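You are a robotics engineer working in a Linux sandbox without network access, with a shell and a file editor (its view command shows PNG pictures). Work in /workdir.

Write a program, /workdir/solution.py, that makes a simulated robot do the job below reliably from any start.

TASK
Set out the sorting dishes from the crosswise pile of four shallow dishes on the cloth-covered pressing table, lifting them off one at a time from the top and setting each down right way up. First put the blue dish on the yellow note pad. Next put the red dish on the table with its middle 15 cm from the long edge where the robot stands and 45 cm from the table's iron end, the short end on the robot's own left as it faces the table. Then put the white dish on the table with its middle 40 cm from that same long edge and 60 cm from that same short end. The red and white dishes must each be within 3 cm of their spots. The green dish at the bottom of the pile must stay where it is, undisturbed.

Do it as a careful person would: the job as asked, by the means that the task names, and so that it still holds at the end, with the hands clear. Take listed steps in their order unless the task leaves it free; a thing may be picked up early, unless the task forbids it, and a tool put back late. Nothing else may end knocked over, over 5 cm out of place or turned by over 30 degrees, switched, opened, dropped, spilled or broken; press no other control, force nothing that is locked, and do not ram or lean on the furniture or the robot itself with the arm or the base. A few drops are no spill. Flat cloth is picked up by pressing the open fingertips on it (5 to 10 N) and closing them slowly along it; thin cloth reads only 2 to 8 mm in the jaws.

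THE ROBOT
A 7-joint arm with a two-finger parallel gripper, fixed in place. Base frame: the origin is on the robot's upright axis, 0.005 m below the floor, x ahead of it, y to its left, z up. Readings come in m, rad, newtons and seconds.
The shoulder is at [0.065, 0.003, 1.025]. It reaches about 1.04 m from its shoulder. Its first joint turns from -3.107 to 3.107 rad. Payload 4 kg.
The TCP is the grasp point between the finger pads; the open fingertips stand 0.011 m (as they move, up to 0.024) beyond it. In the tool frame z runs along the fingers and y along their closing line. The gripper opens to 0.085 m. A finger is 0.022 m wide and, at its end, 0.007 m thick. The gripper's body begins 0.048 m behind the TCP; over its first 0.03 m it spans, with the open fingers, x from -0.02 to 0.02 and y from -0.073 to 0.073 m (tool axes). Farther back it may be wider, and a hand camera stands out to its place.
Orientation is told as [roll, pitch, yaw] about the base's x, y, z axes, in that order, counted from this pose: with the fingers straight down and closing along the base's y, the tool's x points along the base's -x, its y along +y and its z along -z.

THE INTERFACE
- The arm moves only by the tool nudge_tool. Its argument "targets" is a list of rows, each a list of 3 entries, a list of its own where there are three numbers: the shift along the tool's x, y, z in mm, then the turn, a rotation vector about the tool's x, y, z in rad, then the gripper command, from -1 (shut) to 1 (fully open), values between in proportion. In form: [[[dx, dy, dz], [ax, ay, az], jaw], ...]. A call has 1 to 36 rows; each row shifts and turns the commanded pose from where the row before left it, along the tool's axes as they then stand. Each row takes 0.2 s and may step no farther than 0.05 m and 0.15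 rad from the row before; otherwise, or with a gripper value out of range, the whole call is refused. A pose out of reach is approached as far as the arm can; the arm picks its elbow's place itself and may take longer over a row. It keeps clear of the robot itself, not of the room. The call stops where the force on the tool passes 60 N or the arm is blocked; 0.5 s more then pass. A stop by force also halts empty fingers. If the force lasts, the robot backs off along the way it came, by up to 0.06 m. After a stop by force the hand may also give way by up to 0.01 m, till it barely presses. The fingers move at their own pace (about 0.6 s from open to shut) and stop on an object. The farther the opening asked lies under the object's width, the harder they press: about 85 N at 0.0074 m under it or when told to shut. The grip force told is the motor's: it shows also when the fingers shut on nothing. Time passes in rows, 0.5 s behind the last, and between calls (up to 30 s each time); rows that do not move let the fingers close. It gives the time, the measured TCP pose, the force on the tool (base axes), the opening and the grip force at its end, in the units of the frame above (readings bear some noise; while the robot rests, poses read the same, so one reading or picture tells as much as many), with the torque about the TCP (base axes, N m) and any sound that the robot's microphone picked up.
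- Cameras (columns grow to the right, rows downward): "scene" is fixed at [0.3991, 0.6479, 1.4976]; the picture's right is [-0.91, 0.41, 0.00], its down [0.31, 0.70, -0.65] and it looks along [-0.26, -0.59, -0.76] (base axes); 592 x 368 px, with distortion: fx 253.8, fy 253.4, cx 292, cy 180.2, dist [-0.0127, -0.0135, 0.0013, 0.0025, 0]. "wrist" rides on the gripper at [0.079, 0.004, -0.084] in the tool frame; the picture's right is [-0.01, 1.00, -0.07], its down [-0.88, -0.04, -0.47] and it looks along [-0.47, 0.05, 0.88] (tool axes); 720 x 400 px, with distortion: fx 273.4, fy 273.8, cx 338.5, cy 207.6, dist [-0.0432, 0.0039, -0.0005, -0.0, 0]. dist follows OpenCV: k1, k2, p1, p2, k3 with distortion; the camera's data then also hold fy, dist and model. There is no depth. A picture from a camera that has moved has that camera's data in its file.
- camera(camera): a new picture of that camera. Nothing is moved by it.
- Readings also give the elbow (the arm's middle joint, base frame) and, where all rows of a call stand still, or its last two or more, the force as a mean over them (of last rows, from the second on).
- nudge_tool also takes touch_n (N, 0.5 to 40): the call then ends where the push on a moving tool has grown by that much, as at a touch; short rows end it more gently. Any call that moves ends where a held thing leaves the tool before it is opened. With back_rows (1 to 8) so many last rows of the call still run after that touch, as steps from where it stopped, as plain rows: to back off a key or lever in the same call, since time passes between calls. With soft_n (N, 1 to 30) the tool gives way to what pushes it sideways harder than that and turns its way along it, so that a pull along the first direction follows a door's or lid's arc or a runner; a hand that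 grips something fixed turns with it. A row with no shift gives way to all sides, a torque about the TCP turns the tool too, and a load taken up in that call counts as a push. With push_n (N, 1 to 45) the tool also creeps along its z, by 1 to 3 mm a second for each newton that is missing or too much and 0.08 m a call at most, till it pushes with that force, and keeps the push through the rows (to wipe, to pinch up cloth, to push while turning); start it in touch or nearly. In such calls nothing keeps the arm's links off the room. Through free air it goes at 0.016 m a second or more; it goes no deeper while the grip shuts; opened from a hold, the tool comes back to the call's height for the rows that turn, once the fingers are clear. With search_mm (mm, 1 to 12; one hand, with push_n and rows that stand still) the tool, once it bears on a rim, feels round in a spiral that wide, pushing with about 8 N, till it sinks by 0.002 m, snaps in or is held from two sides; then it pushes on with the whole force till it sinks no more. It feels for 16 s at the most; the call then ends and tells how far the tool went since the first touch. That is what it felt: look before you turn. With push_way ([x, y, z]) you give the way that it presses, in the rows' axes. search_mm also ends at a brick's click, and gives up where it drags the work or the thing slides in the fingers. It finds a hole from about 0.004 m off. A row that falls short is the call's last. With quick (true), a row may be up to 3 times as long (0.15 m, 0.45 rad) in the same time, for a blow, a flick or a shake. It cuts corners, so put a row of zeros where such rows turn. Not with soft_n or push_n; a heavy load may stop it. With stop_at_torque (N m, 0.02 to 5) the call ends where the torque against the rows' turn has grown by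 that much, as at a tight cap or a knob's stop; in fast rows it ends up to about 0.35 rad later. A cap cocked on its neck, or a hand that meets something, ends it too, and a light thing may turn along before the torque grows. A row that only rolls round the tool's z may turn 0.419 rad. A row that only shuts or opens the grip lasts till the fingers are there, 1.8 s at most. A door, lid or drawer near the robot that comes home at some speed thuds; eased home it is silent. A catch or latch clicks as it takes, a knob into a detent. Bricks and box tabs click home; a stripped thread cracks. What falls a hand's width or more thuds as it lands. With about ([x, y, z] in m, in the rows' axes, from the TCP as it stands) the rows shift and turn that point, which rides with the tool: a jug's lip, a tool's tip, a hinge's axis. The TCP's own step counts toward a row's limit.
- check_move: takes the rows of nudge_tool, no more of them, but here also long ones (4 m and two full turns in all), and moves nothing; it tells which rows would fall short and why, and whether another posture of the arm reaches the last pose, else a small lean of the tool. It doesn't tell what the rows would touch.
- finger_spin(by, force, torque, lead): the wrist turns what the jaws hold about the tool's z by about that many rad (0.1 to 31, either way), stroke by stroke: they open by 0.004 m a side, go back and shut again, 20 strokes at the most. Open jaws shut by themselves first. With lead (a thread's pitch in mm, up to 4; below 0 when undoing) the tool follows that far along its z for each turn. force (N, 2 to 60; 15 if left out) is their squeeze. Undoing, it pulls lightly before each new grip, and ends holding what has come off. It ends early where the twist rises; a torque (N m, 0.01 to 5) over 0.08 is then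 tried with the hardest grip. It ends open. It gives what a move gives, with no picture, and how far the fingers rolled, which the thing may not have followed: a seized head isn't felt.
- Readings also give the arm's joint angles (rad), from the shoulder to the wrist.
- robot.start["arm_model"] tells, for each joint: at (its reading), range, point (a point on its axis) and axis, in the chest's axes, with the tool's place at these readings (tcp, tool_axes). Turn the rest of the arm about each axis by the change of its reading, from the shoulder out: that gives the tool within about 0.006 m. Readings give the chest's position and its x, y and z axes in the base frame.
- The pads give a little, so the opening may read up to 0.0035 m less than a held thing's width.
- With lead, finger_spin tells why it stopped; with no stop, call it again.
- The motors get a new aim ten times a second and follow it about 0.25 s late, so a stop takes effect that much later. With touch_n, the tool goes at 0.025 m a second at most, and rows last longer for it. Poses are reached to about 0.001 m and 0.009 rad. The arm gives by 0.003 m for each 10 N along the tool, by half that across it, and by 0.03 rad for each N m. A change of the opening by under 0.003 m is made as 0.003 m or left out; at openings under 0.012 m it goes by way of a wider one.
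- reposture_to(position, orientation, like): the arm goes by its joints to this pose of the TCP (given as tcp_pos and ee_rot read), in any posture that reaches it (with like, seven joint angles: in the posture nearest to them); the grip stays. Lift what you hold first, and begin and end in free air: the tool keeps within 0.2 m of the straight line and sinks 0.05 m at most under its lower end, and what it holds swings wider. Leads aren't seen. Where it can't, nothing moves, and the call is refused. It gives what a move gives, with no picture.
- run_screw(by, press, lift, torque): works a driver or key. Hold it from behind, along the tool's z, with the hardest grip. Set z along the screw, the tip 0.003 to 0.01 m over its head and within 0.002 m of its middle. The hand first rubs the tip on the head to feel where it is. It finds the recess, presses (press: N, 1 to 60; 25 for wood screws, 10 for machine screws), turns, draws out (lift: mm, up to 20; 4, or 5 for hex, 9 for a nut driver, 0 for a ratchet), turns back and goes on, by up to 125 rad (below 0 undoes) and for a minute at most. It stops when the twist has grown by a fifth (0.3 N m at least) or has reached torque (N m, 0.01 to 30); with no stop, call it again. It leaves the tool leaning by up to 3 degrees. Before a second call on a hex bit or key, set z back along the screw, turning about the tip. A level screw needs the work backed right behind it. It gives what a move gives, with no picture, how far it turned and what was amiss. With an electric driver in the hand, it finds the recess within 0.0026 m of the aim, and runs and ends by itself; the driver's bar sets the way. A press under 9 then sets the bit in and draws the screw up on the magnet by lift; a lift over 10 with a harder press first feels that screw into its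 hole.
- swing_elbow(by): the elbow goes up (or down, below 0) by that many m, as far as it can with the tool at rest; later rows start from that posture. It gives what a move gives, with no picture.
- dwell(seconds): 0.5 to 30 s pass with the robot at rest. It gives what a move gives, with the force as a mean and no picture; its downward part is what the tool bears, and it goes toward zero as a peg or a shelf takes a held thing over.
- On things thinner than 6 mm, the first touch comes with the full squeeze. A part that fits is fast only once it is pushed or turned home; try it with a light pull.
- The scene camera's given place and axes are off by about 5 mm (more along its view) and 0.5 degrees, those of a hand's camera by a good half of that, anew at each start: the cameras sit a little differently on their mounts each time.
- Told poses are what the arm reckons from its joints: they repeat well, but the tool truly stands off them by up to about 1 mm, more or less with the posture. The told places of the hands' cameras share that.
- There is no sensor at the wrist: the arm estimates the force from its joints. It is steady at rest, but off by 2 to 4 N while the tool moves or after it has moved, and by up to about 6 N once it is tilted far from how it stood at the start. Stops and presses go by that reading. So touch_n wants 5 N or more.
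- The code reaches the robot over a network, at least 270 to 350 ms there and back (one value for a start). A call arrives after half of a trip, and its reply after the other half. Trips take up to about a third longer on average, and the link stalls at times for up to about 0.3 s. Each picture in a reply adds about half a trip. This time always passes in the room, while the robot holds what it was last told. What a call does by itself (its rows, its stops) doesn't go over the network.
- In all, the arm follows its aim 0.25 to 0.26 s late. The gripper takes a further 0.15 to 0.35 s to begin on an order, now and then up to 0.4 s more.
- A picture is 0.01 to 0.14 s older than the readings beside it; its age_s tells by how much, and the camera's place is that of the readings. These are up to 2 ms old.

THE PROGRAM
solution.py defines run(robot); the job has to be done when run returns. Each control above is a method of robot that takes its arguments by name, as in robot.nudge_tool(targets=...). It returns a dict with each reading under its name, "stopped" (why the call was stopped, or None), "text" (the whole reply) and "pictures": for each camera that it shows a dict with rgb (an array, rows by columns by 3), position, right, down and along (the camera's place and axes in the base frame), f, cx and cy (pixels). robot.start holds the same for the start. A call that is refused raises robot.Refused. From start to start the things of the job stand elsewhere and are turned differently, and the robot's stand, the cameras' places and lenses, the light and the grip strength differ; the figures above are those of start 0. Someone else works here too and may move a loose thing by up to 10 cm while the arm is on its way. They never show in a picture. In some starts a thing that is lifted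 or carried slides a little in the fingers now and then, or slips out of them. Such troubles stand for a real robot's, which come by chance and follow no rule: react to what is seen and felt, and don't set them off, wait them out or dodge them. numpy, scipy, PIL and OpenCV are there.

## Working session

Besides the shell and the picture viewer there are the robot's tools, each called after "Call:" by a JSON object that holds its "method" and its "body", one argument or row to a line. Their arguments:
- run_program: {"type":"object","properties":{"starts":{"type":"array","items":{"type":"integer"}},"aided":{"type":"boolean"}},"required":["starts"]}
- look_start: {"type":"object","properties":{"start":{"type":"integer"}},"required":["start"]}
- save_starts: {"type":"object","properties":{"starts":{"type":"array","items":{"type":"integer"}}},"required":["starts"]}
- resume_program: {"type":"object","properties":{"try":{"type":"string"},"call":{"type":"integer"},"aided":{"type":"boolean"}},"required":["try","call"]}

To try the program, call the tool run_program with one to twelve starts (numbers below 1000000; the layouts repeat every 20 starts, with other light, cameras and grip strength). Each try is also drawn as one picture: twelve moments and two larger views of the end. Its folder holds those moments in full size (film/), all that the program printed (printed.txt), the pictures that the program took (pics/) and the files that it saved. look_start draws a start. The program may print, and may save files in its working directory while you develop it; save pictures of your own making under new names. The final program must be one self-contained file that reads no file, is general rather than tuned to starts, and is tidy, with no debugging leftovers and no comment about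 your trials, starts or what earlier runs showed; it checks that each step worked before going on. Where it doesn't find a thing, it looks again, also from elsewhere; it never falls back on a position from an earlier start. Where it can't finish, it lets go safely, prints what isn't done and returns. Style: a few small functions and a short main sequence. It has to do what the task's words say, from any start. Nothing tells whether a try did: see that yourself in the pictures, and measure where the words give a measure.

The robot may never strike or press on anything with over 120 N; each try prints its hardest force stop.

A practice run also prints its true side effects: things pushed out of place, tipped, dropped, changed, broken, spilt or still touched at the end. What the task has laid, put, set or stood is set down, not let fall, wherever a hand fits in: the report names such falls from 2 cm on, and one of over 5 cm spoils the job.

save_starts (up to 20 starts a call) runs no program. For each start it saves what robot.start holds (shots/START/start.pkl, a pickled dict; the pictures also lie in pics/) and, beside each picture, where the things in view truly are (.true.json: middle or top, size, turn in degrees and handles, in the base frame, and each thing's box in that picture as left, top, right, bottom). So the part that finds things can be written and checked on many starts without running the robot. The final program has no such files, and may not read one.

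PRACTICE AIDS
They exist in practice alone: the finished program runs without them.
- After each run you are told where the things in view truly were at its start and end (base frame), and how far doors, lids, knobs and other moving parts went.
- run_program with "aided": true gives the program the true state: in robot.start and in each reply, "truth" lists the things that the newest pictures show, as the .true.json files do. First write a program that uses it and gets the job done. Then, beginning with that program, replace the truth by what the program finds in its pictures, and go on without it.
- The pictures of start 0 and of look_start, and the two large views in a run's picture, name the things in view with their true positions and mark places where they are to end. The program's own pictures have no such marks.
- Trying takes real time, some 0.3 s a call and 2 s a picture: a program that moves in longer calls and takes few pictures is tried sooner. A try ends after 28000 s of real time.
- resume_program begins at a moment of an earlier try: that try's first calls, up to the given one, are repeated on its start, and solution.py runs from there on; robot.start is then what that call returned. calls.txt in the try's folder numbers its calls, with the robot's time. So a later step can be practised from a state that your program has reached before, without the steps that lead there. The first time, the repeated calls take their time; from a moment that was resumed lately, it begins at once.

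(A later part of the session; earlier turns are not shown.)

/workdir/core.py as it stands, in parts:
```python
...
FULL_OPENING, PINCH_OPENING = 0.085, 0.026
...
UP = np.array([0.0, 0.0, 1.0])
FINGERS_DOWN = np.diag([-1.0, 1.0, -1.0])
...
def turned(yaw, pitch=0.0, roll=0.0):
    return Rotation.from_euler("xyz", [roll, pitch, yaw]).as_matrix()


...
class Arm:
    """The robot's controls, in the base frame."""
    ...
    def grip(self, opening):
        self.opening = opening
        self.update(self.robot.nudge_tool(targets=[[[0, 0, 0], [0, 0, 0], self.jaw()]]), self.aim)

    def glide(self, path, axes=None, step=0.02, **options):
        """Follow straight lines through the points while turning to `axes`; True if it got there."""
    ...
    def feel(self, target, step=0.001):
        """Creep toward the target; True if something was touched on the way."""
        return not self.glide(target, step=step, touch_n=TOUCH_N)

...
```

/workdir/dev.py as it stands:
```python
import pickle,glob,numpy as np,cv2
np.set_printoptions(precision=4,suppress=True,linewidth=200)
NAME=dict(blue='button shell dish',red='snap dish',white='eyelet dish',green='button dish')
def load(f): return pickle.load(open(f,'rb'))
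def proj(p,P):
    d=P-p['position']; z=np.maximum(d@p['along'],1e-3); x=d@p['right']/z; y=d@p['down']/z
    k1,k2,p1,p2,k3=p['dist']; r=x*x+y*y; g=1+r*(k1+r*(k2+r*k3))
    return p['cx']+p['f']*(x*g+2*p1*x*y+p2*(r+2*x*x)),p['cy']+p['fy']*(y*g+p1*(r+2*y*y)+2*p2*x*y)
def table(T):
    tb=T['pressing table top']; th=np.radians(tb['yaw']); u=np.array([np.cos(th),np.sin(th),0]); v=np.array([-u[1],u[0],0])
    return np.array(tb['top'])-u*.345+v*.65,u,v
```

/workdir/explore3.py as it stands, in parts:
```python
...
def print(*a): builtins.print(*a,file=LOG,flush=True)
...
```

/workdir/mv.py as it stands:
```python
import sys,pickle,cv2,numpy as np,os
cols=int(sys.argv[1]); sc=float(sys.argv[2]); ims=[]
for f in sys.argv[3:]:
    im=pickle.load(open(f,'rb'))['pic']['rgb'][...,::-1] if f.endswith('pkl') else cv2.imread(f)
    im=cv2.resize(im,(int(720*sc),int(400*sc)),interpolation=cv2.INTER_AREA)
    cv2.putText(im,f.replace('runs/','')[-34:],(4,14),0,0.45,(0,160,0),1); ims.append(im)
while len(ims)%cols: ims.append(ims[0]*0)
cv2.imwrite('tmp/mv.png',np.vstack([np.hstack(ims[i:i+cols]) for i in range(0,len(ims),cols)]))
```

Call:
{"method": "run_program", "body": {
  "starts": [3,33,41,46,47,49,50,52,54,55,57,59],
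  "aided": true
}}

```text
start 3: the program ran to its end; ended at 199 s after 97 calls; force stops 0; side effects: none; picture: runs/008_start3/film.png
truly, at the start (base frame, m): button shell dish middle [0.363, 0.293, 0.993], turned 141.0 degrees; yellow note pad middle [0.699, 0.225, 0.95], turned 112.0 degrees; snap dish middle [0.363, 0.293, 0.98], turned 51.0 degrees; pressing table top top [0.381, 0.505, 0.946], turned 51.0 degrees; eyelet dish middle [0.363, 0.293, 0.966], turned 141.0 degrees; button dish middle [0.363, 0.293, 0.953], turned 51.0 degrees
truly, at the end (base frame, m): button shell dish middle [0.703, 0.233, 0.96], turned 110.0 degrees; yellow note pad middle [0.699, 0.225, 0.95], turned 112.0 degrees; snap dish middle [0.099, 0.48, 0.953], turned 51.0 degrees; pressing table top top [0.381, 0.505, 0.946], turned 51.0 degrees; eyelet dish middle [0.38, 0.58, 0.953], turned 151.0 degrees; pearl button middle [0.323, 0.275, 0.951], turned 51.0 degrees; pearl button middle [0.348, 0.306, 0.951], turned 51.0 degrees; pearl button middle [0.373, 0.337, 0.951], turned 51.0 degrees; button dish middle [0.363, 0.293, 0.953], turned 51.0 degrees; pearl button middle [0.354, 0.25, 0.951], turned 51.0 degrees; pearl button middle [0.379, 0.281, 0.951], turned 51.0 degrees; pearl button middle [0.404, 0.312, 0.951], turned 51.0 degrees
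truly, parts that move: table iron steam key slides from 0 (shut) to 4 (open) mm: -0 at the start, -0 to -0 on the way, -0 at the end
The blue, red and white dishes are in their places.
[29] ['refused', 'refused', 'refused']
red [-2. -3.] white [3. 2.] blue -47 green 0.0 pad 0 [0.66, 1.26]

start 33: the program ran to its end; ended at 201 s after 93 calls; force stops 0; side effects: none; picture: runs/008_start33/film.png
truly, at the start (base frame, m): button shell dish middle [0.372, 0.292, 0.984], turned 137.0 degrees; yellow note pad middle [0.523, 0.091, 0.942], turned -3.0 degrees; snap dish middle [0.372, 0.292, 0.971], turned 47.0 degrees; pressing table top top [0.404, 0.502, 0.938], turned 47.0 degrees; eyelet dish middle [0.372, 0.292, 0.958], turned 137.0 degrees; pearl button middle [0.36, 0.249, 0.943], turned 47.0 degrees; button dish middle [0.372, 0.292, 0.945], turned 47.0 degrees
truly, at the end (base frame, m): button shell dish middle [0.537, 0.09, 0.952], turned 137.0 degrees; yellow note pad middle [0.523, 0.091, 0.942], turned -3.0 degrees; snap dish middle [0.12, 0.491, 0.945], turned 47.0 degrees; pressing table top top [0.404, 0.502, 0.938], turned 47.0 degrees; eyelet dish middle [0.404, 0.572, 0.945], turned 149.0 degrees; pearl button middle [0.33, 0.277, 0.943], turned 47.0 degrees; pearl button middle [0.358, 0.306, 0.943], turned 47.0 degrees; pearl button middle [0.385, 0.335, 0.943], turned 47.0 degrees; button dish middle [0.372, 0.292, 0.945], turned 47.0 degrees; pearl button middle [0.36, 0.249, 0.943], turned 47.0 degrees; pearl button middle [0.387, 0.279, 0.943], turned 47.0 degrees; pearl button middle [0.414, 0.308, 0.943], turned 47.0 degrees
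truly, parts that move: table iron steam key slides from 0 (shut) to 4 (open) mm: -0 at the start, -0 to -0 on the way, -0 at the end
The blue, red and white dishes are in their places.
[29] []
red [-7. -0.] white [-4.  2.] blue -23 green 0.0 pad 0 [0.66, 1.26]

start 41: the program ran to its end; ended at 208 s after 94 calls; force stops 0; side effects: none; picture: runs/008_start41/film.png
truly, at the start (base frame, m): button shell dish middle [0.437, -0.03, 0.985], turned 94.0 degrees; yellow note pad middle [0.575, -0.338, 0.94], turned 50.0 degrees; snap dish middle [0.437, -0.03, 0.971], turned 4.0 degrees; pressing table top top [0.602, 0.103, 0.936], turned 4.0 degrees; eyelet dish middle [0.437, -0.03, 0.957], turned 94.0 degrees; button dish middle [0.437, -0.03, 0.943], turned 4.0 degrees; pencil middle [0.681, -0.111, 0.94], turned 4.0 degrees
truly, at the end (base frame, m): button shell dish middle [0.589, -0.334, 0.951], turned 94.0 degrees; yellow note pad middle [0.575, -0.338, 0.94], turned 50.0 degrees; snap dish middle [0.388, 0.289, 0.943], turned 4.0 degrees; pressing table top top [0.602, 0.103, 0.936], turned 4.0 degrees; eyelet dish middle [0.652, 0.156, 0.943], turned 95.0 degrees; pearl button middle [0.395, -0.013, 0.942], turned 4.0 degrees; pearl button middle [0.435, -0.01, 0.942], turned 4.0 degrees; pearl button middle [0.475, -0.007, 0.942], turned 4.0 degrees; button dish middle [0.437, -0.03, 0.943], turned 4.0 degrees; pearl button middle [0.399, -0.053, 0.942], turned 4.0 degrees; pearl button middle [0.438, -0.05, 0.942], turned 4.0 degrees; pearl button middle [0.478, -0.047, 0.942], turned 4.0 degrees; table iron steam key middle [0.712, 0.463, 1.094], slid to -0.0 (shut 0.0, open 0.004)
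truly, parts that move: table iron steam key slides from 0 (shut) to 4 (open) mm: -0 at the start, -0 to -0 on the way, -0 at the end
The blue, red and white dishes are in their places.
[29] []
red [-6. -0.] white [-1.  1.] blue -16 green 0.0 pad 0 [0.66, 1.26]

start 46: the program ran to its end; ended at 197 s after 94 calls; force stops 0; side effects: none; picture: runs/008_start46/film.png
truly, at the start (base frame, m): button shell dish middle [0.462, 0.234, 0.998], turned 133.0 degrees; yellow note pad middle [0.741, -0.077, 0.953], turned -156.0 degrees; snap dish middle [0.462, 0.234, 0.984], turned 43.0 degrees; pressing table top top [0.509, 0.441, 0.949], turned 43.0 degrees; eyelet dish middle [0.462, 0.234, 0.97], turned 133.0 degrees; button dish middle [0.462, 0.234, 0.956], turned 43.0 degrees; pencil middle [0.857, 0.394, 0.953], turned 43.0 degrees
truly, at the end (base frame, m): button shell dish middle [0.733, -0.087, 0.964], turned 83.0 degrees; yellow note pad middle [0.741, -0.077, 0.953], turned -156.0 degrees; snap dish middle [0.228, 0.455, 0.956], turned 42.0 degrees; pressing table top top [0.509, 0.441, 0.949], turned 43.0 degrees; eyelet dish middle [0.518, 0.511, 0.956], turned 138.0 degrees; pearl button middle [0.419, 0.221, 0.954], turned 43.0 degrees; pearl button middle [0.448, 0.248, 0.954], turned 43.0 degrees; pearl button middle [0.478, 0.276, 0.954], turned 43.0 degrees; button dish middle [0.462, 0.234, 0.956], turned 43.0 degrees; pearl button middle [0.446, 0.192, 0.954], turned 43.0 degrees; pearl button middle [0.476, 0.219, 0.954], turned 43.0 degrees; pearl button middle [0.505, 0.246, 0.954], turned 43.0 degrees; table iron steam key middle [0.372, 0.791, 1.106], slid to -0.0 (shut 0.0, open 0.004)
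truly, parts that move: table iron steam key slides from 0 (shut) to 4 (open) mm: -0 at the start, -0 to -0 on the way, -0 at the end; table iron dial turns from 0 (shut) to 240 (open) degrees: 0 at the start, 0 to 0 on the way, 0 at the end
The blue, red and white dishes are in their places.
[29] []
red [-1. -2.] white [-1.  5.] blue -25 green 0.0 pad 0 [0.66, 1.26]

start 47: the program ran to its end; ended at 127 s after 46 calls; force stops 0; side effects: shell dish tipped; shell dish was dropped, not set down; picture: runs/008_start47/film.png
truly, at the start (base frame, m): button shell dish middle [0.464, 0.224, 0.986], turned 131.0 degrees; yellow note pad middle [0.702, -0.08, 0.94], turned -64.0 degrees; snap dish middle [0.464, 0.224, 0.971], turned 41.0 degrees; pressing table top top [0.517, 0.43, 0.936], turned 41.0 degrees; eyelet dish middle [0.464, 0.224, 0.957], turned 131.0 degrees; pearl button middle [0.421, 0.213, 0.941], turned 41.0 degrees; button dish middle [0.464, 0.224, 0.943], turned 41.0 degrees
truly, at the end (base frame, m): yellow note pad middle [0.702, -0.08, 0.94], turned -64.0 degrees; snap dish middle [0.465, 0.224, 0.971], turned 41.0 degrees; pressing table top top [0.517, 0.43, 0.936], turned 41.0 degrees; eyelet dish middle [0.465, 0.224, 0.957], turned 131.0 degrees; button dish middle [0.464, 0.224, 0.943], turned 41.0 degrees
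Stopped: the blue dish was not found. Not done: blue, red, white.
[17] ['see_dishblue']
red [ 21. 321.] white [-229.  171.] blue 437 green 0.0 pad 0 [0.66, 1.26]

start 49: the program ran to its end; ended at 208 s after 102 calls; force stops 0; side effects: none; picture: runs/008_start49/film.png
truly, at the start (base frame, m): button shell dish middle [0.375, 0.237, 0.997], turned 139.0 degrees; yellow note pad middle [0.601, 0.011, 0.953], turned -103.0 degrees; snap dish middle [0.375, 0.237, 0.983], turned 49.0 degrees; pressing table top top [0.4, 0.448, 0.949], turned 49.0 degrees; eyelet dish middle [0.375, 0.237, 0.969], turned 139.0 degrees; button dish middle [0.375, 0.237, 0.956], turned 49.0 degrees; pearl button middle [0.333, 0.22, 0.954], turned 49.0 degrees; pearl button middle [0.363, 0.194, 0.954], turned 49.0 degrees; pencil middle [0.667, 0.512, 0.952], turned 49.0 degrees
truly, at the end (base frame, m): button shell dish middle [0.601, -0.004, 0.964], turned 139.0 degrees; yellow note pad middle [0.601, 0.011, 0.953], turned -103.0 degrees; snap dish middle [0.121, 0.431, 0.956], turned 48.0 degrees; pressing table top top [0.4, 0.448, 0.949], turned 49.0 degrees; eyelet dish middle [0.4, 0.519, 0.956], turned 138.0 degrees; pearl button middle [0.334, 0.22, 0.954], turned 49.0 degrees; pearl button middle [0.36, 0.251, 0.954], turned 49.0 degrees; pearl button middle [0.386, 0.281, 0.954], turned 49.0 degrees; button dish middle [0.375, 0.237, 0.956], turned 49.0 degrees; pearl button middle [0.364, 0.194, 0.954], turned 49.0 degrees; pearl button middle [0.39, 0.224, 0.954], turned 49.0 degrees; pearl button middle [0.416, 0.254, 0.954], turned 49.0 degrees
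truly, parts that move: table iron steam key slides from 0 (shut) to 4 (open) mm: -0 at the start, -0 to -0 on the way, -0 at the end
The blue, red and white dishes are in their places.
[29] ['refused', 'refused', 'refused', 'refused', 'refused', 'refused', 'refused']
red [-1.  1.] white [-1.  3.] blue -33 green 0.0 pad 0 [0.66, 1.26]

start 50: the program ran to its end; ended at 211 s after 106 calls; force stops 0; side effects: none; picture: runs/008_start50/film.png
truly, at the start (base frame, m): button shell dish middle [0.303, 0.303, 1.004], turned 142.0 degrees; yellow note pad middle [0.556, 0.118, 0.957], turned -27.0 degrees; snap dish middle [0.303, 0.303, 0.989], turned 52.0 degrees; pressing table top top [0.318, 0.515, 0.953], turned 52.0 degrees; eyelet dish middle [0.303, 0.303, 0.975], turned 142.0 degrees; button dish middle [0.303, 0.303, 0.96], turned 52.0 degrees; pencil middle [0.565, 0.473, 0.956], turned 52.0 degrees
truly, at the end (base frame, m): button shell dish middle [0.565, 0.111, 0.968], turned 141.0 degrees; yellow note pad middle [0.556, 0.118, 0.957], turned -27.0 degrees; snap dish middle [0.043, 0.483, 0.96], turned 51.0 degrees; pressing table top top [0.318, 0.515, 0.953], turned 52.0 degrees; eyelet dish middle [0.317, 0.583, 0.96], turned 141.0 degrees; pearl button middle [0.285, 0.309, 0.958], turned 39.0 degrees; pearl button middle [0.306, 0.333, 0.958], turned 48.0 degrees; pearl button middle [0.328, 0.357, 0.958], turned 48.0 degrees; button dish middle [0.323, 0.318, 0.96], turned 44.0 degrees; pearl button middle [0.307, 0.275, 0.958], turned 40.0 degrees; pearl button middle [0.331, 0.301, 0.958], turned 43.0 degrees; pearl button middle [0.358, 0.329, 0.958], turned 44.0 degrees
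truly, parts that move: table iron steam key slides from 0 (shut) to 4 (open) mm: -0 at the start, -0 to -0 on the way, -0 at the end
The blue, red and white dishes are in their places.
[29] ['refused', 'refused', 'refused', 'refused', 'refused', 'refused', 'refused', 'refused', 'refused']
red [0. 3.] white [-2.  7.] blue -39 green 25.0 pad 0 [0.66, 1.26]

start 52: the program ran to its end; ended at 208 s after 101 calls; force stops 0; side effects: none; picture: runs/008_start52/film.png
truly, at the start (base frame, m): button shell dish middle [0.339, 0.244, 0.991], turned 133.0 degrees; yellow note pad middle [0.6, -0.023, 0.947], turned 25.0 degrees; snap dish middle [0.339, 0.244, 0.977], turned 43.0 degrees; pressing table top top [0.384, 0.451, 0.943], turned 43.0 degrees; eyelet dish middle [0.339, 0.244, 0.963], turned 133.0 degrees; button dish middle [0.339, 0.244, 0.95], turned 43.0 degrees; pencil middle [0.673, 0.471, 0.946], turned 43.0 degrees
truly, at the end (base frame, m): button shell dish middle [0.604, -0.018, 0.957], turned 133.0 degrees; yellow note pad middle [0.6, -0.023, 0.947], turned 25.0 degrees; snap dish middle [0.102, 0.453, 0.95], turned 44.0 degrees; pressing table top top [0.384, 0.451, 0.943], turned 43.0 degrees; eyelet dish middle [0.386, 0.518, 0.95], turned 133.0 degrees; pearl button middle [0.296, 0.231, 0.948], turned 43.0 degrees; pearl button middle [0.325, 0.258, 0.948], turned 43.0 degrees; pearl button middle [0.354, 0.286, 0.948], turned 43.0 degrees; button dish middle [0.339, 0.244, 0.95], turned 43.0 degrees; pearl button middle [0.323, 0.202, 0.948], turned 43.0 degrees; pearl button middle [0.352, 0.229, 0.948], turned 43.0 degrees; pearl button middle [0.381, 0.257, 0.948], turned 43.0 degrees
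truly, parts that move: table iron steam key slides from 0 (shut) to 4 (open) mm: -0 at the start, -0 to -0 on the way, -0 at the end
The blue, red and white dishes are in their places.
[29] ['refused', 'refused', 'refused', 'refused']
red [-10.   6.] white [-8.  2.] blue -21 green 0.0 pad 0 [0.66, 1.26]

start 54: the program ran to its end; ended at 54 s after 31 calls; force stops 0; side effects: none; picture: runs/008_start54/film.png
truly, at the start (base frame, m): button shell dish middle [0.362, 0.25, 0.995], turned 137.0 degrees; yellow note pad middle [0.635, -0.003, 0.951], turned -178.0 degrees; snap dish middle [0.362, 0.25, 0.981], turned 47.0 degrees; pressing table top top [0.393, 0.46, 0.947], turned 47.0 degrees; eyelet dish middle [0.362, 0.25, 0.967], turned 137.0 degrees; button dish middle [0.362, 0.25, 0.954], turned 47.0 degrees
truly, at the end (base frame, m): button shell dish middle [0.362, 0.25, 0.995], turned 137.0 degrees; yellow note pad middle [0.635, -0.003, 0.951], turned -178.0 degrees; snap dish middle [0.362, 0.25, 0.981], turned 47.0 degrees; pressing table top top [0.393, 0.46, 0.947], turned 47.0 degrees; eyelet dish middle [0.362, 0.25, 0.967], turned 137.0 degrees; button dish middle [0.362, 0.25, 0.954], turned 47.0 degrees; table iron steam key middle [0.229, 0.798, 1.104], slid to -0.0 (shut 0.0, open 0.004)
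truly, parts that move: table iron steam key slides from 0 (shut) to 4 (open) mm: -0 at the start, -0 to -0 on the way, -0 at the end
Stopped: the yellow note pad was not found. Not done: blue, red, white.
[14] ['refused', 'refused', 'refused']
red [ 20. 321.] white [-230.  171.] blue 226 green 0.0 pad 0 [0.66, 1.26]

start 55: the program ran to its end; ended at 298 s after 146 calls; force stops 0; side effects: none; picture: runs/008_start55/film.png
truly, at the start (base frame, m): button shell dish middle [0.345, 0.234, 0.989], turned 132.0 degrees; yellow note pad middle [0.701, 0.186, 0.944], turned -152.0 degrees; snap dish middle [0.345, 0.234, 0.975], turned 42.0 degrees; pressing table top top [0.395, 0.441, 0.94], turned 42.0 degrees; eyelet dish middle [0.345, 0.234, 0.961], turned 132.0 degrees; pearl button middle [0.329, 0.193, 0.945], turned 42.0 degrees; pearl button middle [0.302, 0.222, 0.945], turned 42.0 degrees; button dish middle [0.345, 0.234, 0.947], turned 42.0 degrees
truly, at the end (base frame, m): button shell dish middle [0.698, 0.177, 0.954], turned 106.0 degrees; yellow note pad middle [0.701, 0.186, 0.944], turned -152.0 degrees; snap dish middle [0.119, 0.461, 0.947], turned 41.0 degrees; pressing table top top [0.395, 0.441, 0.94], turned 42.0 degrees; eyelet dish middle [0.406, 0.513, 0.947], turned 132.0 degrees; pearl button middle [0.332, 0.249, 0.945], turned 42.0 degrees; pearl button middle [0.302, 0.222, 0.945], turned 42.0 degrees; pearl button middle [0.361, 0.276, 0.945], turned 42.0 degrees; button dish middle [0.345, 0.234, 0.947], turned 42.0 degrees; pearl button middle [0.358, 0.219, 0.945], turned 42.0 degrees; pearl button middle [0.329, 0.193, 0.945], turned 42.0 degrees; pearl button middle [0.388, 0.246, 0.945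], turned 42.0 degrees
truly, parts that move: table iron steam key slides from 0 (shut) to 4 (open) mm: -0 at the start, -0 to -0 on the way, -0 at the end
The blue, red and white dishes are in their places.
[35] ['refused', 'refused', 'refused', 'stopped in row 17: the held thing left the tool; the commanded pose is now the measured on', 'refused', 'refused', 'stopped in row 3: the held thing left the tool; the commanded pose is now the measured one', 'refused', 'refused', 'refused', 'refused', 'refused', 'refused']
red [3. 0.] white [1. 4.] blue -23 green 0.0 pad 0 [0.66, 1.26]

start 57: the program ran to its end; ended at 208 s after 97 calls; force stops 0; side effects: none; picture: runs/008_start57/film.png
truly, at the start (base frame, m): button shell dish middle [0.359, 0.246, 1.0], turned 138.0 degrees; yellow note pad middle [0.616, 0.093, 0.955], turned -28.0 degrees; snap dish middle [0.359, 0.246, 0.986], turned 48.0 degrees; pressing table top top [0.388, 0.456, 0.951], turned 48.0 degrees; eyelet dish middle [0.359, 0.246, 0.972], turned 138.0 degrees; pearl button middle [0.317, 0.23, 0.957], turned 48.0 degrees; button dish middle [0.359, 0.246, 0.958], turned 48.0 degrees
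truly, at the end (base frame, m): button shell dish middle [0.63, 0.087, 0.966], turned 138.0 degrees; yellow note pad middle [0.616, 0.093, 0.955], turned -28.0 degrees; snap dish middle [0.108, 0.444, 0.958], turned 47.0 degrees; pressing table top top [0.388, 0.456, 0.951], turned 48.0 degrees; eyelet dish middle [0.389, 0.527, 0.958], turned 138.0 degrees; pearl button middle [0.318, 0.23, 0.957], turned 48.0 degrees; pearl button middle [0.345, 0.259, 0.957], turned 48.0 degrees; pearl button middle [0.371, 0.289, 0.957], turned 48.0 degrees; button dish middle [0.359, 0.246, 0.958], turned 48.0 degrees; pearl button middle [0.347, 0.203, 0.957], turned 48.0 degrees; pearl button middle [0.374, 0.233, 0.957], turned 48.0 degrees; pearl button middle [0.401, 0.262, 0.957], turned 48.0 degrees
truly, parts that move: table iron steam key slides from 0 (shut) to 4 (open) mm: -0 at the start, -0 to -0 on the way, -0 at the end
The blue, red and white dishes are in their places.
[29] ['refused', 'refused']
red [-1. -0.] white [-2.  3.] blue -47 green 0.0 pad 0 [0.66, 1.26]

start 59: the program ran to its end; ended at 195 s after 96 calls; force stops 0; side effects: none; picture: runs/008_start59/film.png
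truly, at the start (base frame, m): button shell dish middle [0.349, 0.34, 0.986], turned 140.0 degrees; yellow note pad middle [0.543, 0.186, 0.94], turned -16.0 degrees; snap dish middle [0.349, 0.34, 0.972], turned 50.0 degrees; pressing table top top [0.369, 0.551, 0.936], turned 50.0 degrees; eyelet dish middle [0.349, 0.34, 0.958], turned 140.0 degrees; button dish middle [0.349, 0.34, 0.943], turned 50.0 degrees
truly, at the end (base frame, m): button shell dish middle [0.558, 0.179, 0.951], turned 141.0 degrees; yellow note pad middle [0.543, 0.186, 0.94], turned -16.0 degrees; snap dish middle [0.089, 0.529, 0.943], turned 50.0 degrees; pressing table top top [0.369, 0.551, 0.936], turned 50.0 degrees; eyelet dish middle [0.366, 0.624, 0.943], turned 154.0 degrees; pearl button middle [0.308, 0.322, 0.942], turned 50.0 degrees; pearl button middle [0.334, 0.353, 0.942], turned 50.0 degrees; pearl button middle [0.36, 0.384, 0.942], turned 50.0 degrees; button dish middle [0.349, 0.34, 0.943], turned 50.0 degrees; pearl button middle [0.339, 0.297, 0.942], turned 50.0 degrees; pearl button middle [0.365, 0.327, 0.942], turned 50.0 degrees; pearl button middle [0.39, 0.358, 0.942], turned 50.0 degrees; table iron steam key middle [0.187, 0.88, 1.093], slid to -0.0 (shut 0.0, open 0.004)
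truly, parts that move: table iron steam key slides from 0 (shut) to 4 (open) mm: -0 at the start, -0 to -0 on the way, -0 at the end; table iron dial turns from 0 (shut) to 240 (open) degrees: 0 at the start, 0 to 0 on the way, 0 at the end
The blue, red and white dishes are in their places.
[29] ['refused', 'refused', 'refused']
red [-2. -0.] white [-1.  1.] blue -34 green 0.0 pad 0 [0.66, 1.26]
```

```bash
cd /workdir && sed -n '/choose_wall/,$p' runs/008_start47/log.txt | cut -c1-260 | head -24; echo; grep -n "yellow\|measure_t" runs/008_start54/log.txt | grep '##' | cut -c1-140; echo;  sed -n "/choose_wall \['white/,\$p" runs/008_start50/log.txt | cut -c1-330 | head -20
```

```text
## choose_wall ['blue'] [0. 1.]
repost 0 t 49.5 [0.4348, 0.1966, 1.0857] [0.002, 0.0, -0.855] w 0.0853 q [0.45, 0.267, -0.04, 1.417, 0.01, 1.456, 1.796] None
nudge_ 3 t 51.5 [0.4351, 0.1962, 1.0394] [0.0, 0.0, -0.855] w 0.0267 q [0.445, 0.29, -0.047, 1.538, 0.014, 1.316, 1.794] None
view 11 [('button s', [0.464, 0.224, 0.986], 131.0, 0), ('yellow n', [0.702, -0.08, 0.94], -64.0, 0), ('snap dis', [0.464, 0.224, 0.971], 41.0, 0), ('eyelet d', [0.464, 0.224, 0.957], 131.0, 0), ('button d', [0.464, 0.224, 0.943], 41.0, 0)]
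## fit_rect ['blue'] Rect [0.4644 0.2258 0.9917] yaw 131.1 tilt 0.0 [0.118  0.0803]
nudge_ 2 t 53.4 [0.4338, 0.1996, 1.0225] [-0.002, 0.0, -0.854] w 0.0267 q [0.449, 0.302, -0.052, 1.574, 0.017, 1.267, 1.784] None
nudge_ 32 t 58.9 [0.4341, 0.1992, 1.0047] [0.0, 0.0, -0.854] w 0.0267 q [0.445, 0.314, -0.056, 1.616, 0.017, 1.211, 1.784] stopped in row 23: the force on the tool changed by as much as was asked; the commanded pose now lies on the row's line, as far along as 
nudge_ 1 t 60.0 [0.4343, 0.1993, 1.0048] [0.0, 0.0, -0.854] w 0.0267 q [0.445, 0.316, -0.056, 1.614, 0.019, 1.213, 1.784] None
nudge_ 1 t 61.8 [0.4341, 0.1993, 1.0056] [-0.002, 0.0, -0.854] w 0.0028 q [0.445, 0.316, -0.056, 1.613, 0.019, 1.215, 1.782] None
nudge_ 3 t 63.2 [0.4342, 0.1992, 1.0217] [0.0, 0.0, -0.854] w 0.0028 q [0.443, 0.302, -0.058, 1.578, 0.019, 1.262, 1.782] None
## pick_up ['blue'] True
nudge_ 36 t 71.3 [0.3686, -0.5093, 0.9953] [-0.002, -0.002, -2.595] w 0.0028 q [-0.791, 0.77, 0.569, 0.948, -0.382, 1.517, 1.791] None
## carry ['blue'] None
nudge_ 24 t 77.0 [0.3685, -0.5089, 0.9709] [-0.002, -0.004, -2.594] w 0.0028 q [-0.784, 0.778, 0.56, 1.011, -0.382, 1.447, 1.801] None
nudge_ 24 t 82.7 [0.3684, -0.5086, 0.9469] [-0.002, -0.004, -2.594] w 0.0028 q [-0.768, 0.796, 0.576, 1.065, -0.405, 1.386, 1.822] None
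nudge_ 1 t 84.2 [0.3683, -0.5086, 0.9469] [-0.002, -0.004, -2.594] w 0.026 q [-0.768, 0.796, 0.576, 1.065, -0.405, 1.386, 1.822] None
nudge_ 2 t 85.5 [0.3688, -0.5084, 0.9771] [-0.002, -0.004, -2.594] w 0.026 q [-0.778, 0.777, 0.576, 0.997, -0.391, 1.464, 1.803] None
nudge_ 5 t 87.3 [0.3683, -0.5077, 1.0854] [0.002, -0.003, -2.597] w 0.0853 q [-0.853, 0.763, 0.557, 0.646, -0.38, 1.794, 1.731] None
repost 0 t 93.4 [0.4096, -0.4887, 1.1025] [0.0, 0.128, 2.192] w 0.0853 q [-0.934, 0.637, 0.047, 0.785, -0.031, 1.592, 0.019] None
view 12 [('button s', [0.423, -0.601, 0.002], 31.0, 180), ('yellow n', [0.702, -0.08, 0.94], -64.0, 0), ('snap dis', [0.465, 0.224, 0.971], 41.0, 0), ('eyelet d', [0.465, 0.224, 0.957], 131.0, 0), ('button d', [0.464, 0.224, 0.943], 41.0, 0)]
repost 0 t 95.5 [0.3282, -0.5373, 1.1024] [0.001, 0.128, 2.037] w 0.0853 q [-1.098, 0.635, 0.028, 0.787, -0.017, 1.592, 0.014] None
view 13 [('button s', [0.423, -0.601, 0.002], 31.0, 180), ('yellow n', [0.702, -0.08, 0.94], -64.0, 0), ('snap dis', [0.465, 0.224, 0.971], 41.0, 0), ('eyelet d', [0.465, 0.224, 0.957], 131.0, 0), ('button d', [0.464, 0.224, 0.943], 41.0, 0)]
## search_rect ['blue'] None
## search_rect ['blue'] None

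29:## find_patch ['yellow'] [ 0.6348 -0.0153  0.9558]
32:## search_rect ['yellow'] Rect [ 0.6313 -0.0059  0.9558] yaw 0.0 tilt 0.0 [0.275 0.208]
33:## fit_rect ['yellow'] Rect [ 0.6276 -0.0075  0.9558] yaw 1.4 tilt 0.0 [0.2997 0.2277]
36:## search_rect ['yellow'] Rect [ 0.628  -0.0096  0.9558] yaw 4.0 tilt 0.0 [0.275 0.208]
37:## fit_rect ['yellow'] Rect [ 0.6272 -0.0084  0.9558] yaw 1.7 tilt 0.0 [0.2987 0.2251]
40:## search_rect ['yellow'] Rect [ 0.6299 -0.0072  0.9558] yaw 0.0 tilt 0.0 [0.275 0.208]
41:## fit_rect ['yellow'] Rect [ 0.6281 -0.0092  0.9558] yaw 1.5 tilt 0.0 [0.2997 0.2272]
44:## search_rect ['yellow'] Rect [ 0.6307 -0.0065  0.9558] yaw 0.0 tilt 0.0 [0.275 0.208]
45:## fit_rect ['yellow'] Rect [ 0.6265 -0.0083  0.9558] yaw 1.8 tilt 0.0 [0.2972 0.2252]
48:## search_rect ['yellow'] Rect [0.6372 0.0202 0.9558] yaw 4.0 tilt 0.0 [0.275 0.208]
49:## fit_rect ['yellow'] Rect [ 0.6438 -0.0094  0.9558] yaw 1.6 tilt 0.0 [0.2755 0.2256]
52:## search_rect ['yellow'] Rect [ 0.6315 -0.0096  0.9558] yaw 4.0 tilt 0.0 [0.275 0.208]
53:## fit_rect ['yellow'] Rect [ 0.6275 -0.0073  0.9558] yaw 1.5 tilt 0.0 [0.2976 0.2277]
56:## search_rect ['yellow'] None

## choose_wall ['white'] [0. 1.]
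repost 0 t 151.5 [0.2762, 0.2644, 1.1036] [-0.002, 0.001, -0.677] w 0.085 q [0.859, 0.07, -0.023, 1.6, 0.0, 1.471, 1.583] None
nudge_ 4 t 153.0 [0.276, 0.264, 1.0291] [-0.005, 0.002, -0.677] w 0.0259 q [0.846, 0.112, -0.037, 1.798, 0.002, 1.237, 1.581] None
view 22 [('button s', [0.565, 0.111, 0.968], 141.0, 0), ('yellow n', [0.556, 0.118, 0.957], -27.0, 0), ('snap dis', [0.043, 0.483, 0.96], 51.0, 0), ('eyelet d', [0.304, 0.303, 0.975], 142.0, 0), ('button d', [0.303, 0.303, 0.96], 52.0, 0)]
## fit_rect ['white'] Rect [0.3057 0.3034 0.9805] yaw 141.1 tilt 0.0 [0.1222 0.093 ]
nudge_ 2 t 154.7 [0.2767, 0.2674, 1.0118] [-0.005, 0.002, -0.677] w 0.0259 q [0.848, 0.134, -0.042, 1.831, 0.003, 1.183, 1.574] None
nudge_ 22 t 159.8 [0.2765, 0.2674, 0.9942] [-0.004, 0.002, -0.677] w 0.0259 q [0.845, 0.152, -0.045, 1.873, 0.005, 1.122, 1.573] stopped in row 21: the force on the tool changed by as much as was asked; the commanded pose now lies on the row's line, as far along as the tool got
nudge_ 1 t 160.8 [0.2766, 0.2676, 0.9951] [0.005, -0.005, -0.677] w 0.0259 q [0.85, 0.143, -0.047, 1.878, 0.014, 1.115, 1.562] None
nudge_ 1 t 162.4 [0.2766, 0.2676, 0.995] [0.004, -0.005, -0.686] w 0.0032 q [0.85, 0.145, -0.047, 1.878, 0.014, 1.117, 1.553] None
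nudge_ 3 t 163.8 [0.2763, 0.2673, 1.0107] [0.004, -0.005, -0.686] w 0.0032 q [0.848, 0.127, -0.049, 1.843, 0.012, 1.168, 1.555] None
## pick_up ['white'] True
nudge_ 15 t 167.6 [0.2891, 0.5456, 1.0057] [0.003, -0.007, -0.686] w 0.0032 q [1.136, 0.726, -0.094, 0.927, 0.07, 1.491, 1.244] None
## carry ['white'] None
nudge_ 21 t 172.6 [0.2888, 0.5457, 0.985] [0.003, -0.007, -0.686] w 0.0032 q [1.133, 0.733, -0.098, 0.981, 0.073, 1.429, 1.241] None
nudge_ 20 t 175.4 [0.2891, 0.5459, 0.98] [0.003, -0.005, -0.686] w 0.0032 q [1.129, 0.735, -0.099, 0.993, 0.073, 1.414, 1.241] stopped in row 10: the force on the tool changed by as much as was asked; the commanded pose now lies on the row's line, as far along as the tool got
nudge_ 1 t 176.8 [0.2891, 0.5459, 0.9799] [0.003, -0.005, -0.686] w 0.0259 q [1.129, 0.735, -0.099, 0.993, 0.073, 1.414, 1.241] None
nudge_ 2 t 178.0 [0.2888, 0.5458, 1.0102] [0.005, -0.003, -0.686] w 0.0259 q [1.131, 0.723, -0.103, 0.918, 0.075, 1.499, 1.243] None
nudge_ 4 t 179.7 [0.2891, 0.5453, 1.1033] [0.007, -0.004, -0.686] w 0.0853 q [1.143, 0.75, -0.106, 0.567, 0.08, 1.82, 1.255] None
repost 0 t 184.3 [0.258, 0.5602, 1.1222] [0.003, 0.089, -1.913] w 0.0853 q [1.223, 0.672, -0.023, 0.654, 0.019, 1.728, -0.009] None
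view 23 [('button s', [0.565, 0.111, 0.968], 141.0, 0), ('yellow n', [0.556, 0.118, 0.957], -27.0, 0), ('snap dis', [0.043, 0.483, 0.96], 51.0, 0), ('eyelet d', [0.317, 0.583, 0.96], 141.0, 0), ('button d', [0.323, 0.318, 0.96], 44.0, 0)]
```

View /workdir/runs/008_start47/film.png

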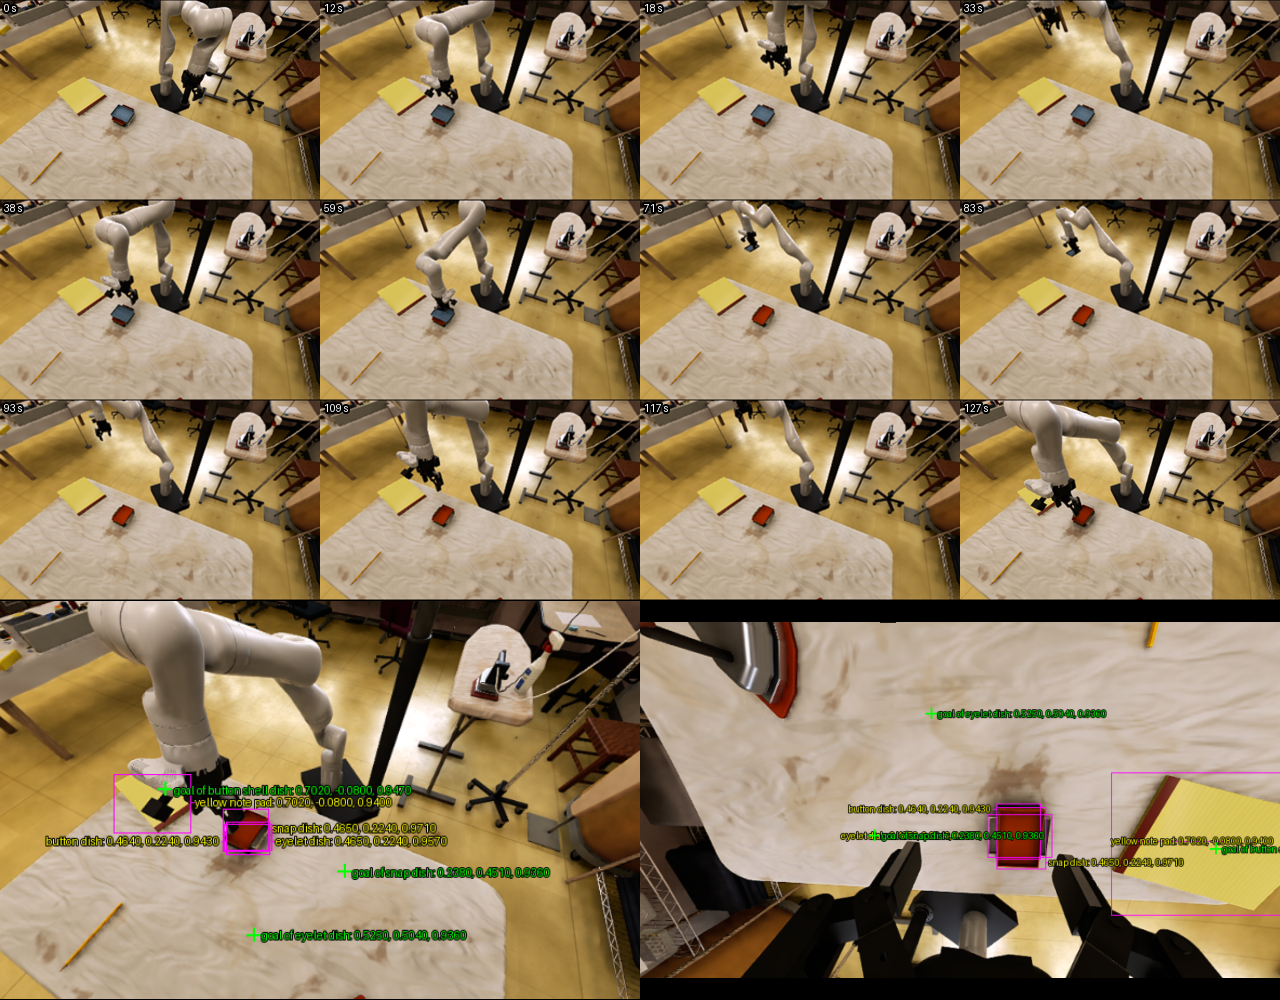

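```bash
cd /workdir && grep -n "yellow'\|measure_t" runs/008_start47/log.txt | grep '##' | cut -c1-140; python mv.py 2 1 runs/008_start47/v01.pkl runs/008_start47/v08.pkl runs/008_start54/v08.pkl runs/008_start54/v10.pkl runs/008_start50/v22.pkl runs/008_start50/v20.pkl; python - <<'E'
import json,glob,numpy as np
from dev import table
for i in range(20):
    for f in glob.glob(f'/workdir/shots/{i}/pics/*scene*.true.json'):
        T=json.load(open(f)); T=T['things'] if isinstance(T,dict) else T; T={t['name']:t for t in T}
        o,u,v=table(T)
        print(i,[(n[:8],np.round([(np.array(T[n]['centre'])-o)@u,-(np.array(T[n]['centre'])-o)@v],3).tolist()) for n in ('yellow note pad','snap dish','pencil') if n in T], np.round([-o@u,o@v],2))
E
```

```text
26:## find_patch ['yellow'] [ 0.4893 -0.3653  0.9438]
29:## search_rect ['yellow'] Rect [ 0.3672 -0.5262  0.9438] yaw 132.0 tilt 0.0 [0.275 0.208]
30:## fit_rect ['yellow'] Rect [ 0.3894 -0.5433  0.9438] yaw 131.3 tilt 0.0 [0.2629 0.2163]
32:## measure_table [] Table [-0.1712  0.6856  0.9358] 41.31 red [0.2385 0.4466 0.9358] white [0.5253 0.499  0.9358]
0 [('yellow n', [0.163, 1.209]), ('snap dis', [0.17, 0.77])] [-0.32  0.66]
1 [('yellow n', [0.287, 1.088]), ('snap dis', [0.171, 0.771])] [-0.26  0.71]
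2 [('yellow n', [0.24, 1.039]), ('snap dis', [0.17, 0.769])] [-0.29  0.71]
3 [('yellow n', [0.328, 1.073]), ('snap dis', [0.169, 0.769])] [-0.29  0.67]
4 [('yellow n', [0.337, 1.128]), ('snap dis', [0.169, 0.769])] [-0.27  0.71]
5 [('yellow n', [0.182, 1.074]), ('snap dis', [0.171, 0.77])] [-0.25  0.68]
6 [('yellow n', [0.161, 1.187]), ('snap dis', [0.169, 0.769])] [-0.33  0.63]
7 [('yellow n', [0.151, 1.156]), ('snap dis', [0.17, 0.771])] [-0.33  0.64]
8 [('yellow n', [0.253, 1.162]), ('snap dis', [0.169, 0.769]), ('pencil', [0.375, 0.87])] [-0.27  0.71]
9 [('yellow n', [0.147, 1.088]), ('snap dis', [0.169, 0.77])] [-0.26  0.64]
10 [('yellow n', [0.179, 1.082]), ('snap dis', [0.169, 0.769])] [-0.26  0.72]
11 [('yellow n', [0.275, 1.156]), ('snap dis', [0.17, 0.77])] [-0.26  0.66]
12 [('yellow n', [0.18, 1.144]), ('snap dis', [0.171, 0.771])] [-0.24  0.72]
13 [('yellow n', [0.126, 1.017]), ('snap dis', [0.17, 0.77])] [-0.3  0.7]
14 [('yellow n', [0.171, 1.143]), ('snap dis', [0.17, 0.771])] [-0.26  0.68]
15 [('yellow n', [0.402, 1.044]), ('snap dis', [0.169, 0.77]), ('pencil', [0.479, 0.87])] [-0.24  0.71]
16 [('yellow n', [0.291, 1.119]), ('snap dis', [0.171, 0.772])] [-0.25  0.71]
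17 [('yellow n', [0.228, 1.062]), ('snap dis', [0.17, 0.769])] [-0.25  0.67]
18 [('yellow n', [0.194, 1.161]), ('snap dis', [0.17, 0.77])] [-0.23  0.68]
19 [('yellow n', [0.177, 1.018]), ('snap dis', [0.171, 0.77])] [-0.31  0.72]
```

View /workdir/tmp/mv.png

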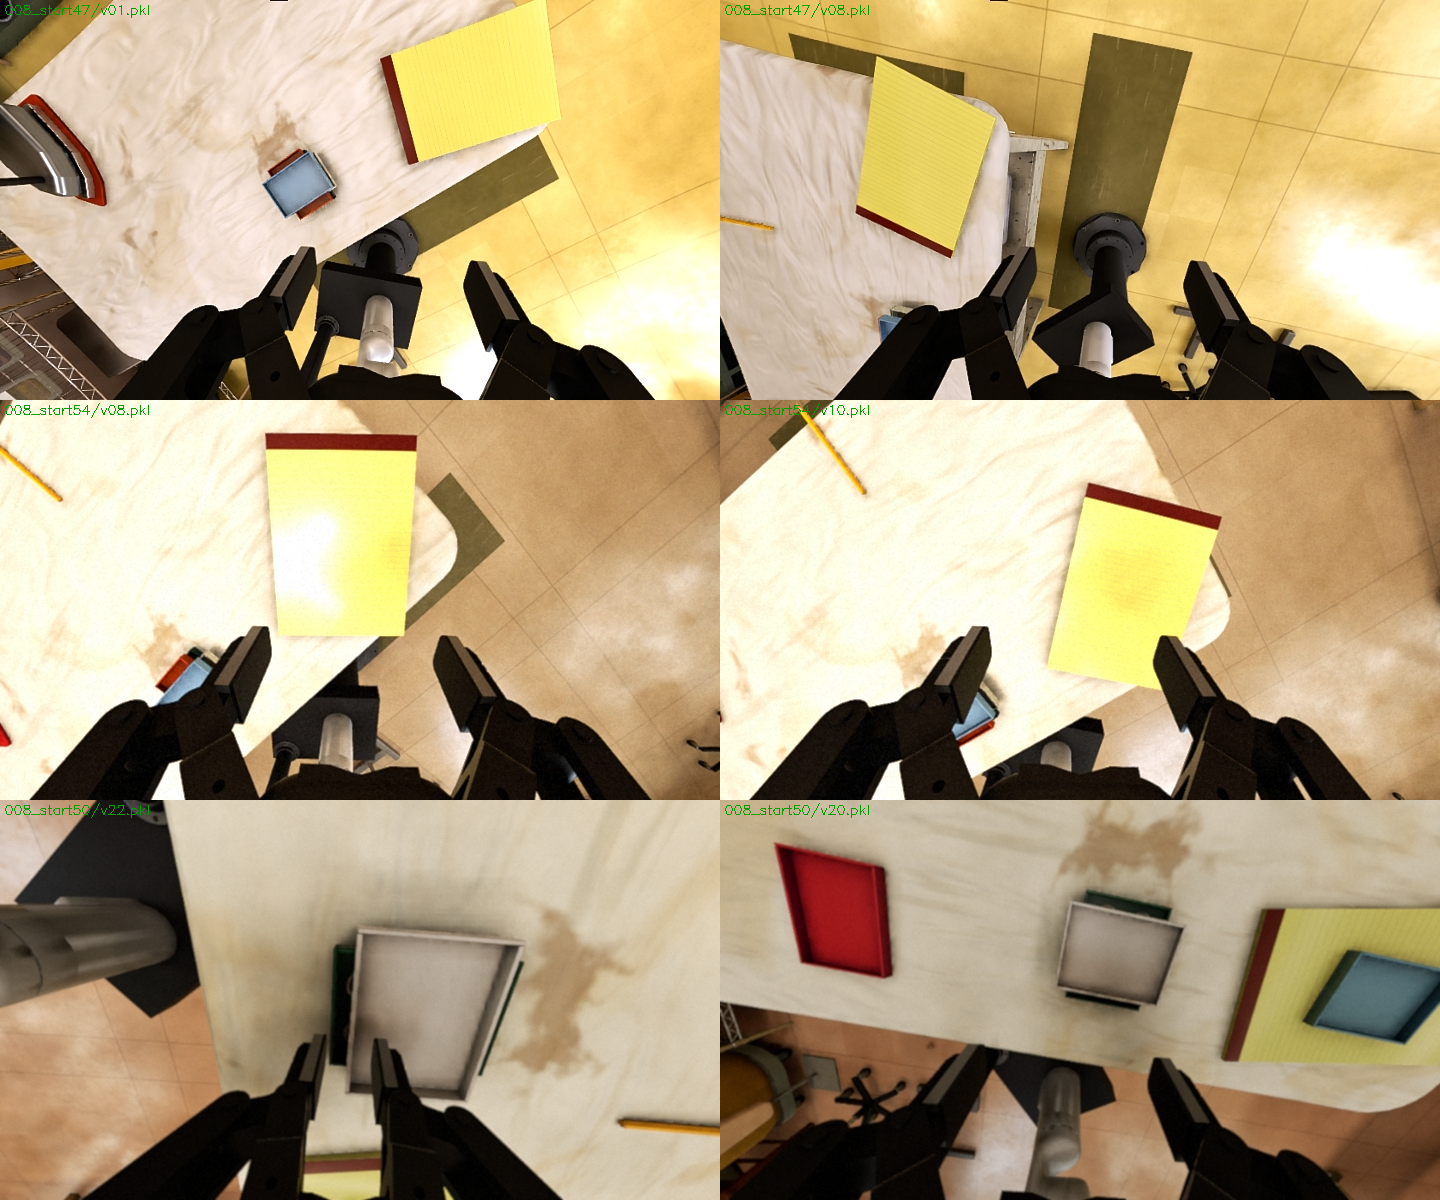

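```bash
cd /workdir && grep -c . runs/008_start50/calls.txt; ls runs/008_start50/pics | wc -l; ls runs/008_start50/pics | tail -12; grep -B3 "pick_up" runs/008_start50/log.txt | cut -c1-100; sed -n 72,86p runs/008_start50/calls.txt | cut -c1-200
```

```text
97
62
117_wrist.json
117_wrist.png
119_wrist.json
119_wrist.png
122_wrist.json
122_wrist.png
124_wrist.json
124_wrist.png
130_wrist.json
130_wrist.png
132_wrist.json
132_wrist.png
nudge_ 1 t 59.0 [0.2767, 0.2669, 1.0232] [0.0, 0.002, -0.677] w 0.0256 q [0.866, 0.117, -0.019, 1.81
nudge_ 1 t 60.3 [0.2768, 0.2669, 1.0242] [0.0, 0.002, -0.675] w 0.0032 q [0.866, 0.117, -0.019, 1.80
nudge_ 3 t 61.7 [0.2764, 0.2667, 1.0399] [0.0, 0.002, -0.677] w 0.0032 q [0.864, 0.105, -0.021, 1.77
## pick_up ['blue'] True
--
nudge_ 1 t 110.3 [0.2689, 0.3299, 1.0096] [0.002, -0.002, -2.25] w 0.0256 q [0.963, 0.237, -0.051, 1
nudge_ 1 t 111.7 [0.269, 0.3299, 1.0097] [0.002, -0.002, -2.25] w 0.0032 q [0.963, 0.237, -0.051, 1.
nudge_ 3 t 113.2 [0.2684, 0.3304, 1.0252] [0.0, -0.002, -2.25] w 0.0032 q [0.963, 0.225, -0.052, 1.6
## pick_up ['red'] True
--
nudge_ 1 t 160.8 [0.2766, 0.2676, 0.9951] [0.005, -0.005, -0.677] w 0.0259 q [0.85, 0.143, -0.047, 1
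nudge_ 1 t 162.4 [0.2766, 0.2676, 0.995] [0.004, -0.005, -0.686] w 0.0032 q [0.85, 0.145, -0.047, 1.
nudge_ 3 t 163.8 [0.2763, 0.2673, 1.0107] [0.004, -0.005, -0.686] w 0.0032 q [0.848, 0.127, -0.049, 
## pick_up ['white'] True
72 154.7 s nudge_tool
73 159.8 s nudge_tool
74 160.8 s nudge_tool
75 162.4 s nudge_tool
76 163.8 s nudge_tool
77 167.6 s nudge_tool
78 172.6 s nudge_tool
79 175.4 s nudge_tool
80 176.8 s nudge_tool
81 178.0 s nudge_tool
82 179.7 s nudge_tool
83 184.3 s reposture_to
84 184.6 s camera
85 186.9 s reposture_to
86 187.2 s camera
```

```bash
cd /workdir && cat > exp_kick.py <<'E'

def run(robot):
    np.set_printoptions(precision=4, suppress=True, linewidth=220)
    st = dict(robot.start); st['pictures'] = robot.camera(camera='wrist')['pictures']
    print(st.keys())
    class R:
        start = st; Refused = robot.Refused
        def __getattr__(s, name):
            def g(**k):
                r = getattr(robot, name)(**k)
                if name != 'camera':
                    T = robot.camera(camera='wrist')['truth']; T = T['things'] if isinstance(T, dict) else T
                    print(r['tcp_pos'], r['ee_rot'], r['width'], r['force'], r['torque'], [(t['name'][:8], t['centre'], t['yaw'], t['tilt']) for t in T if t['name'] in ('button dish', 'eyelet dish')])
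                return r
            return g
    arm = Arm(R()); arm.opening = PINCH_OPENING
    axes = turned(-0.679) @ FINGERS_DOWN
    arm.feel(arm.tcp - 0.022 * UP)
    arm.glide(arm.tcp + 0.001 * UP, axes)
    arm.grip(0)
    arm.glide(arm.aim[0] + 0.016 * UP, step=0.006)
    arm.glide(arm.aim[0] + [0.002, 0.04, 0])
    arm.glide(arm.aim[0] + [0.002, 0.04, 0])
    arm.glide(arm.aim[0] + [0.002, 0.04, 0])
E
cat core.py exp_kick.py > solution.py
```

```text
(no output)
```

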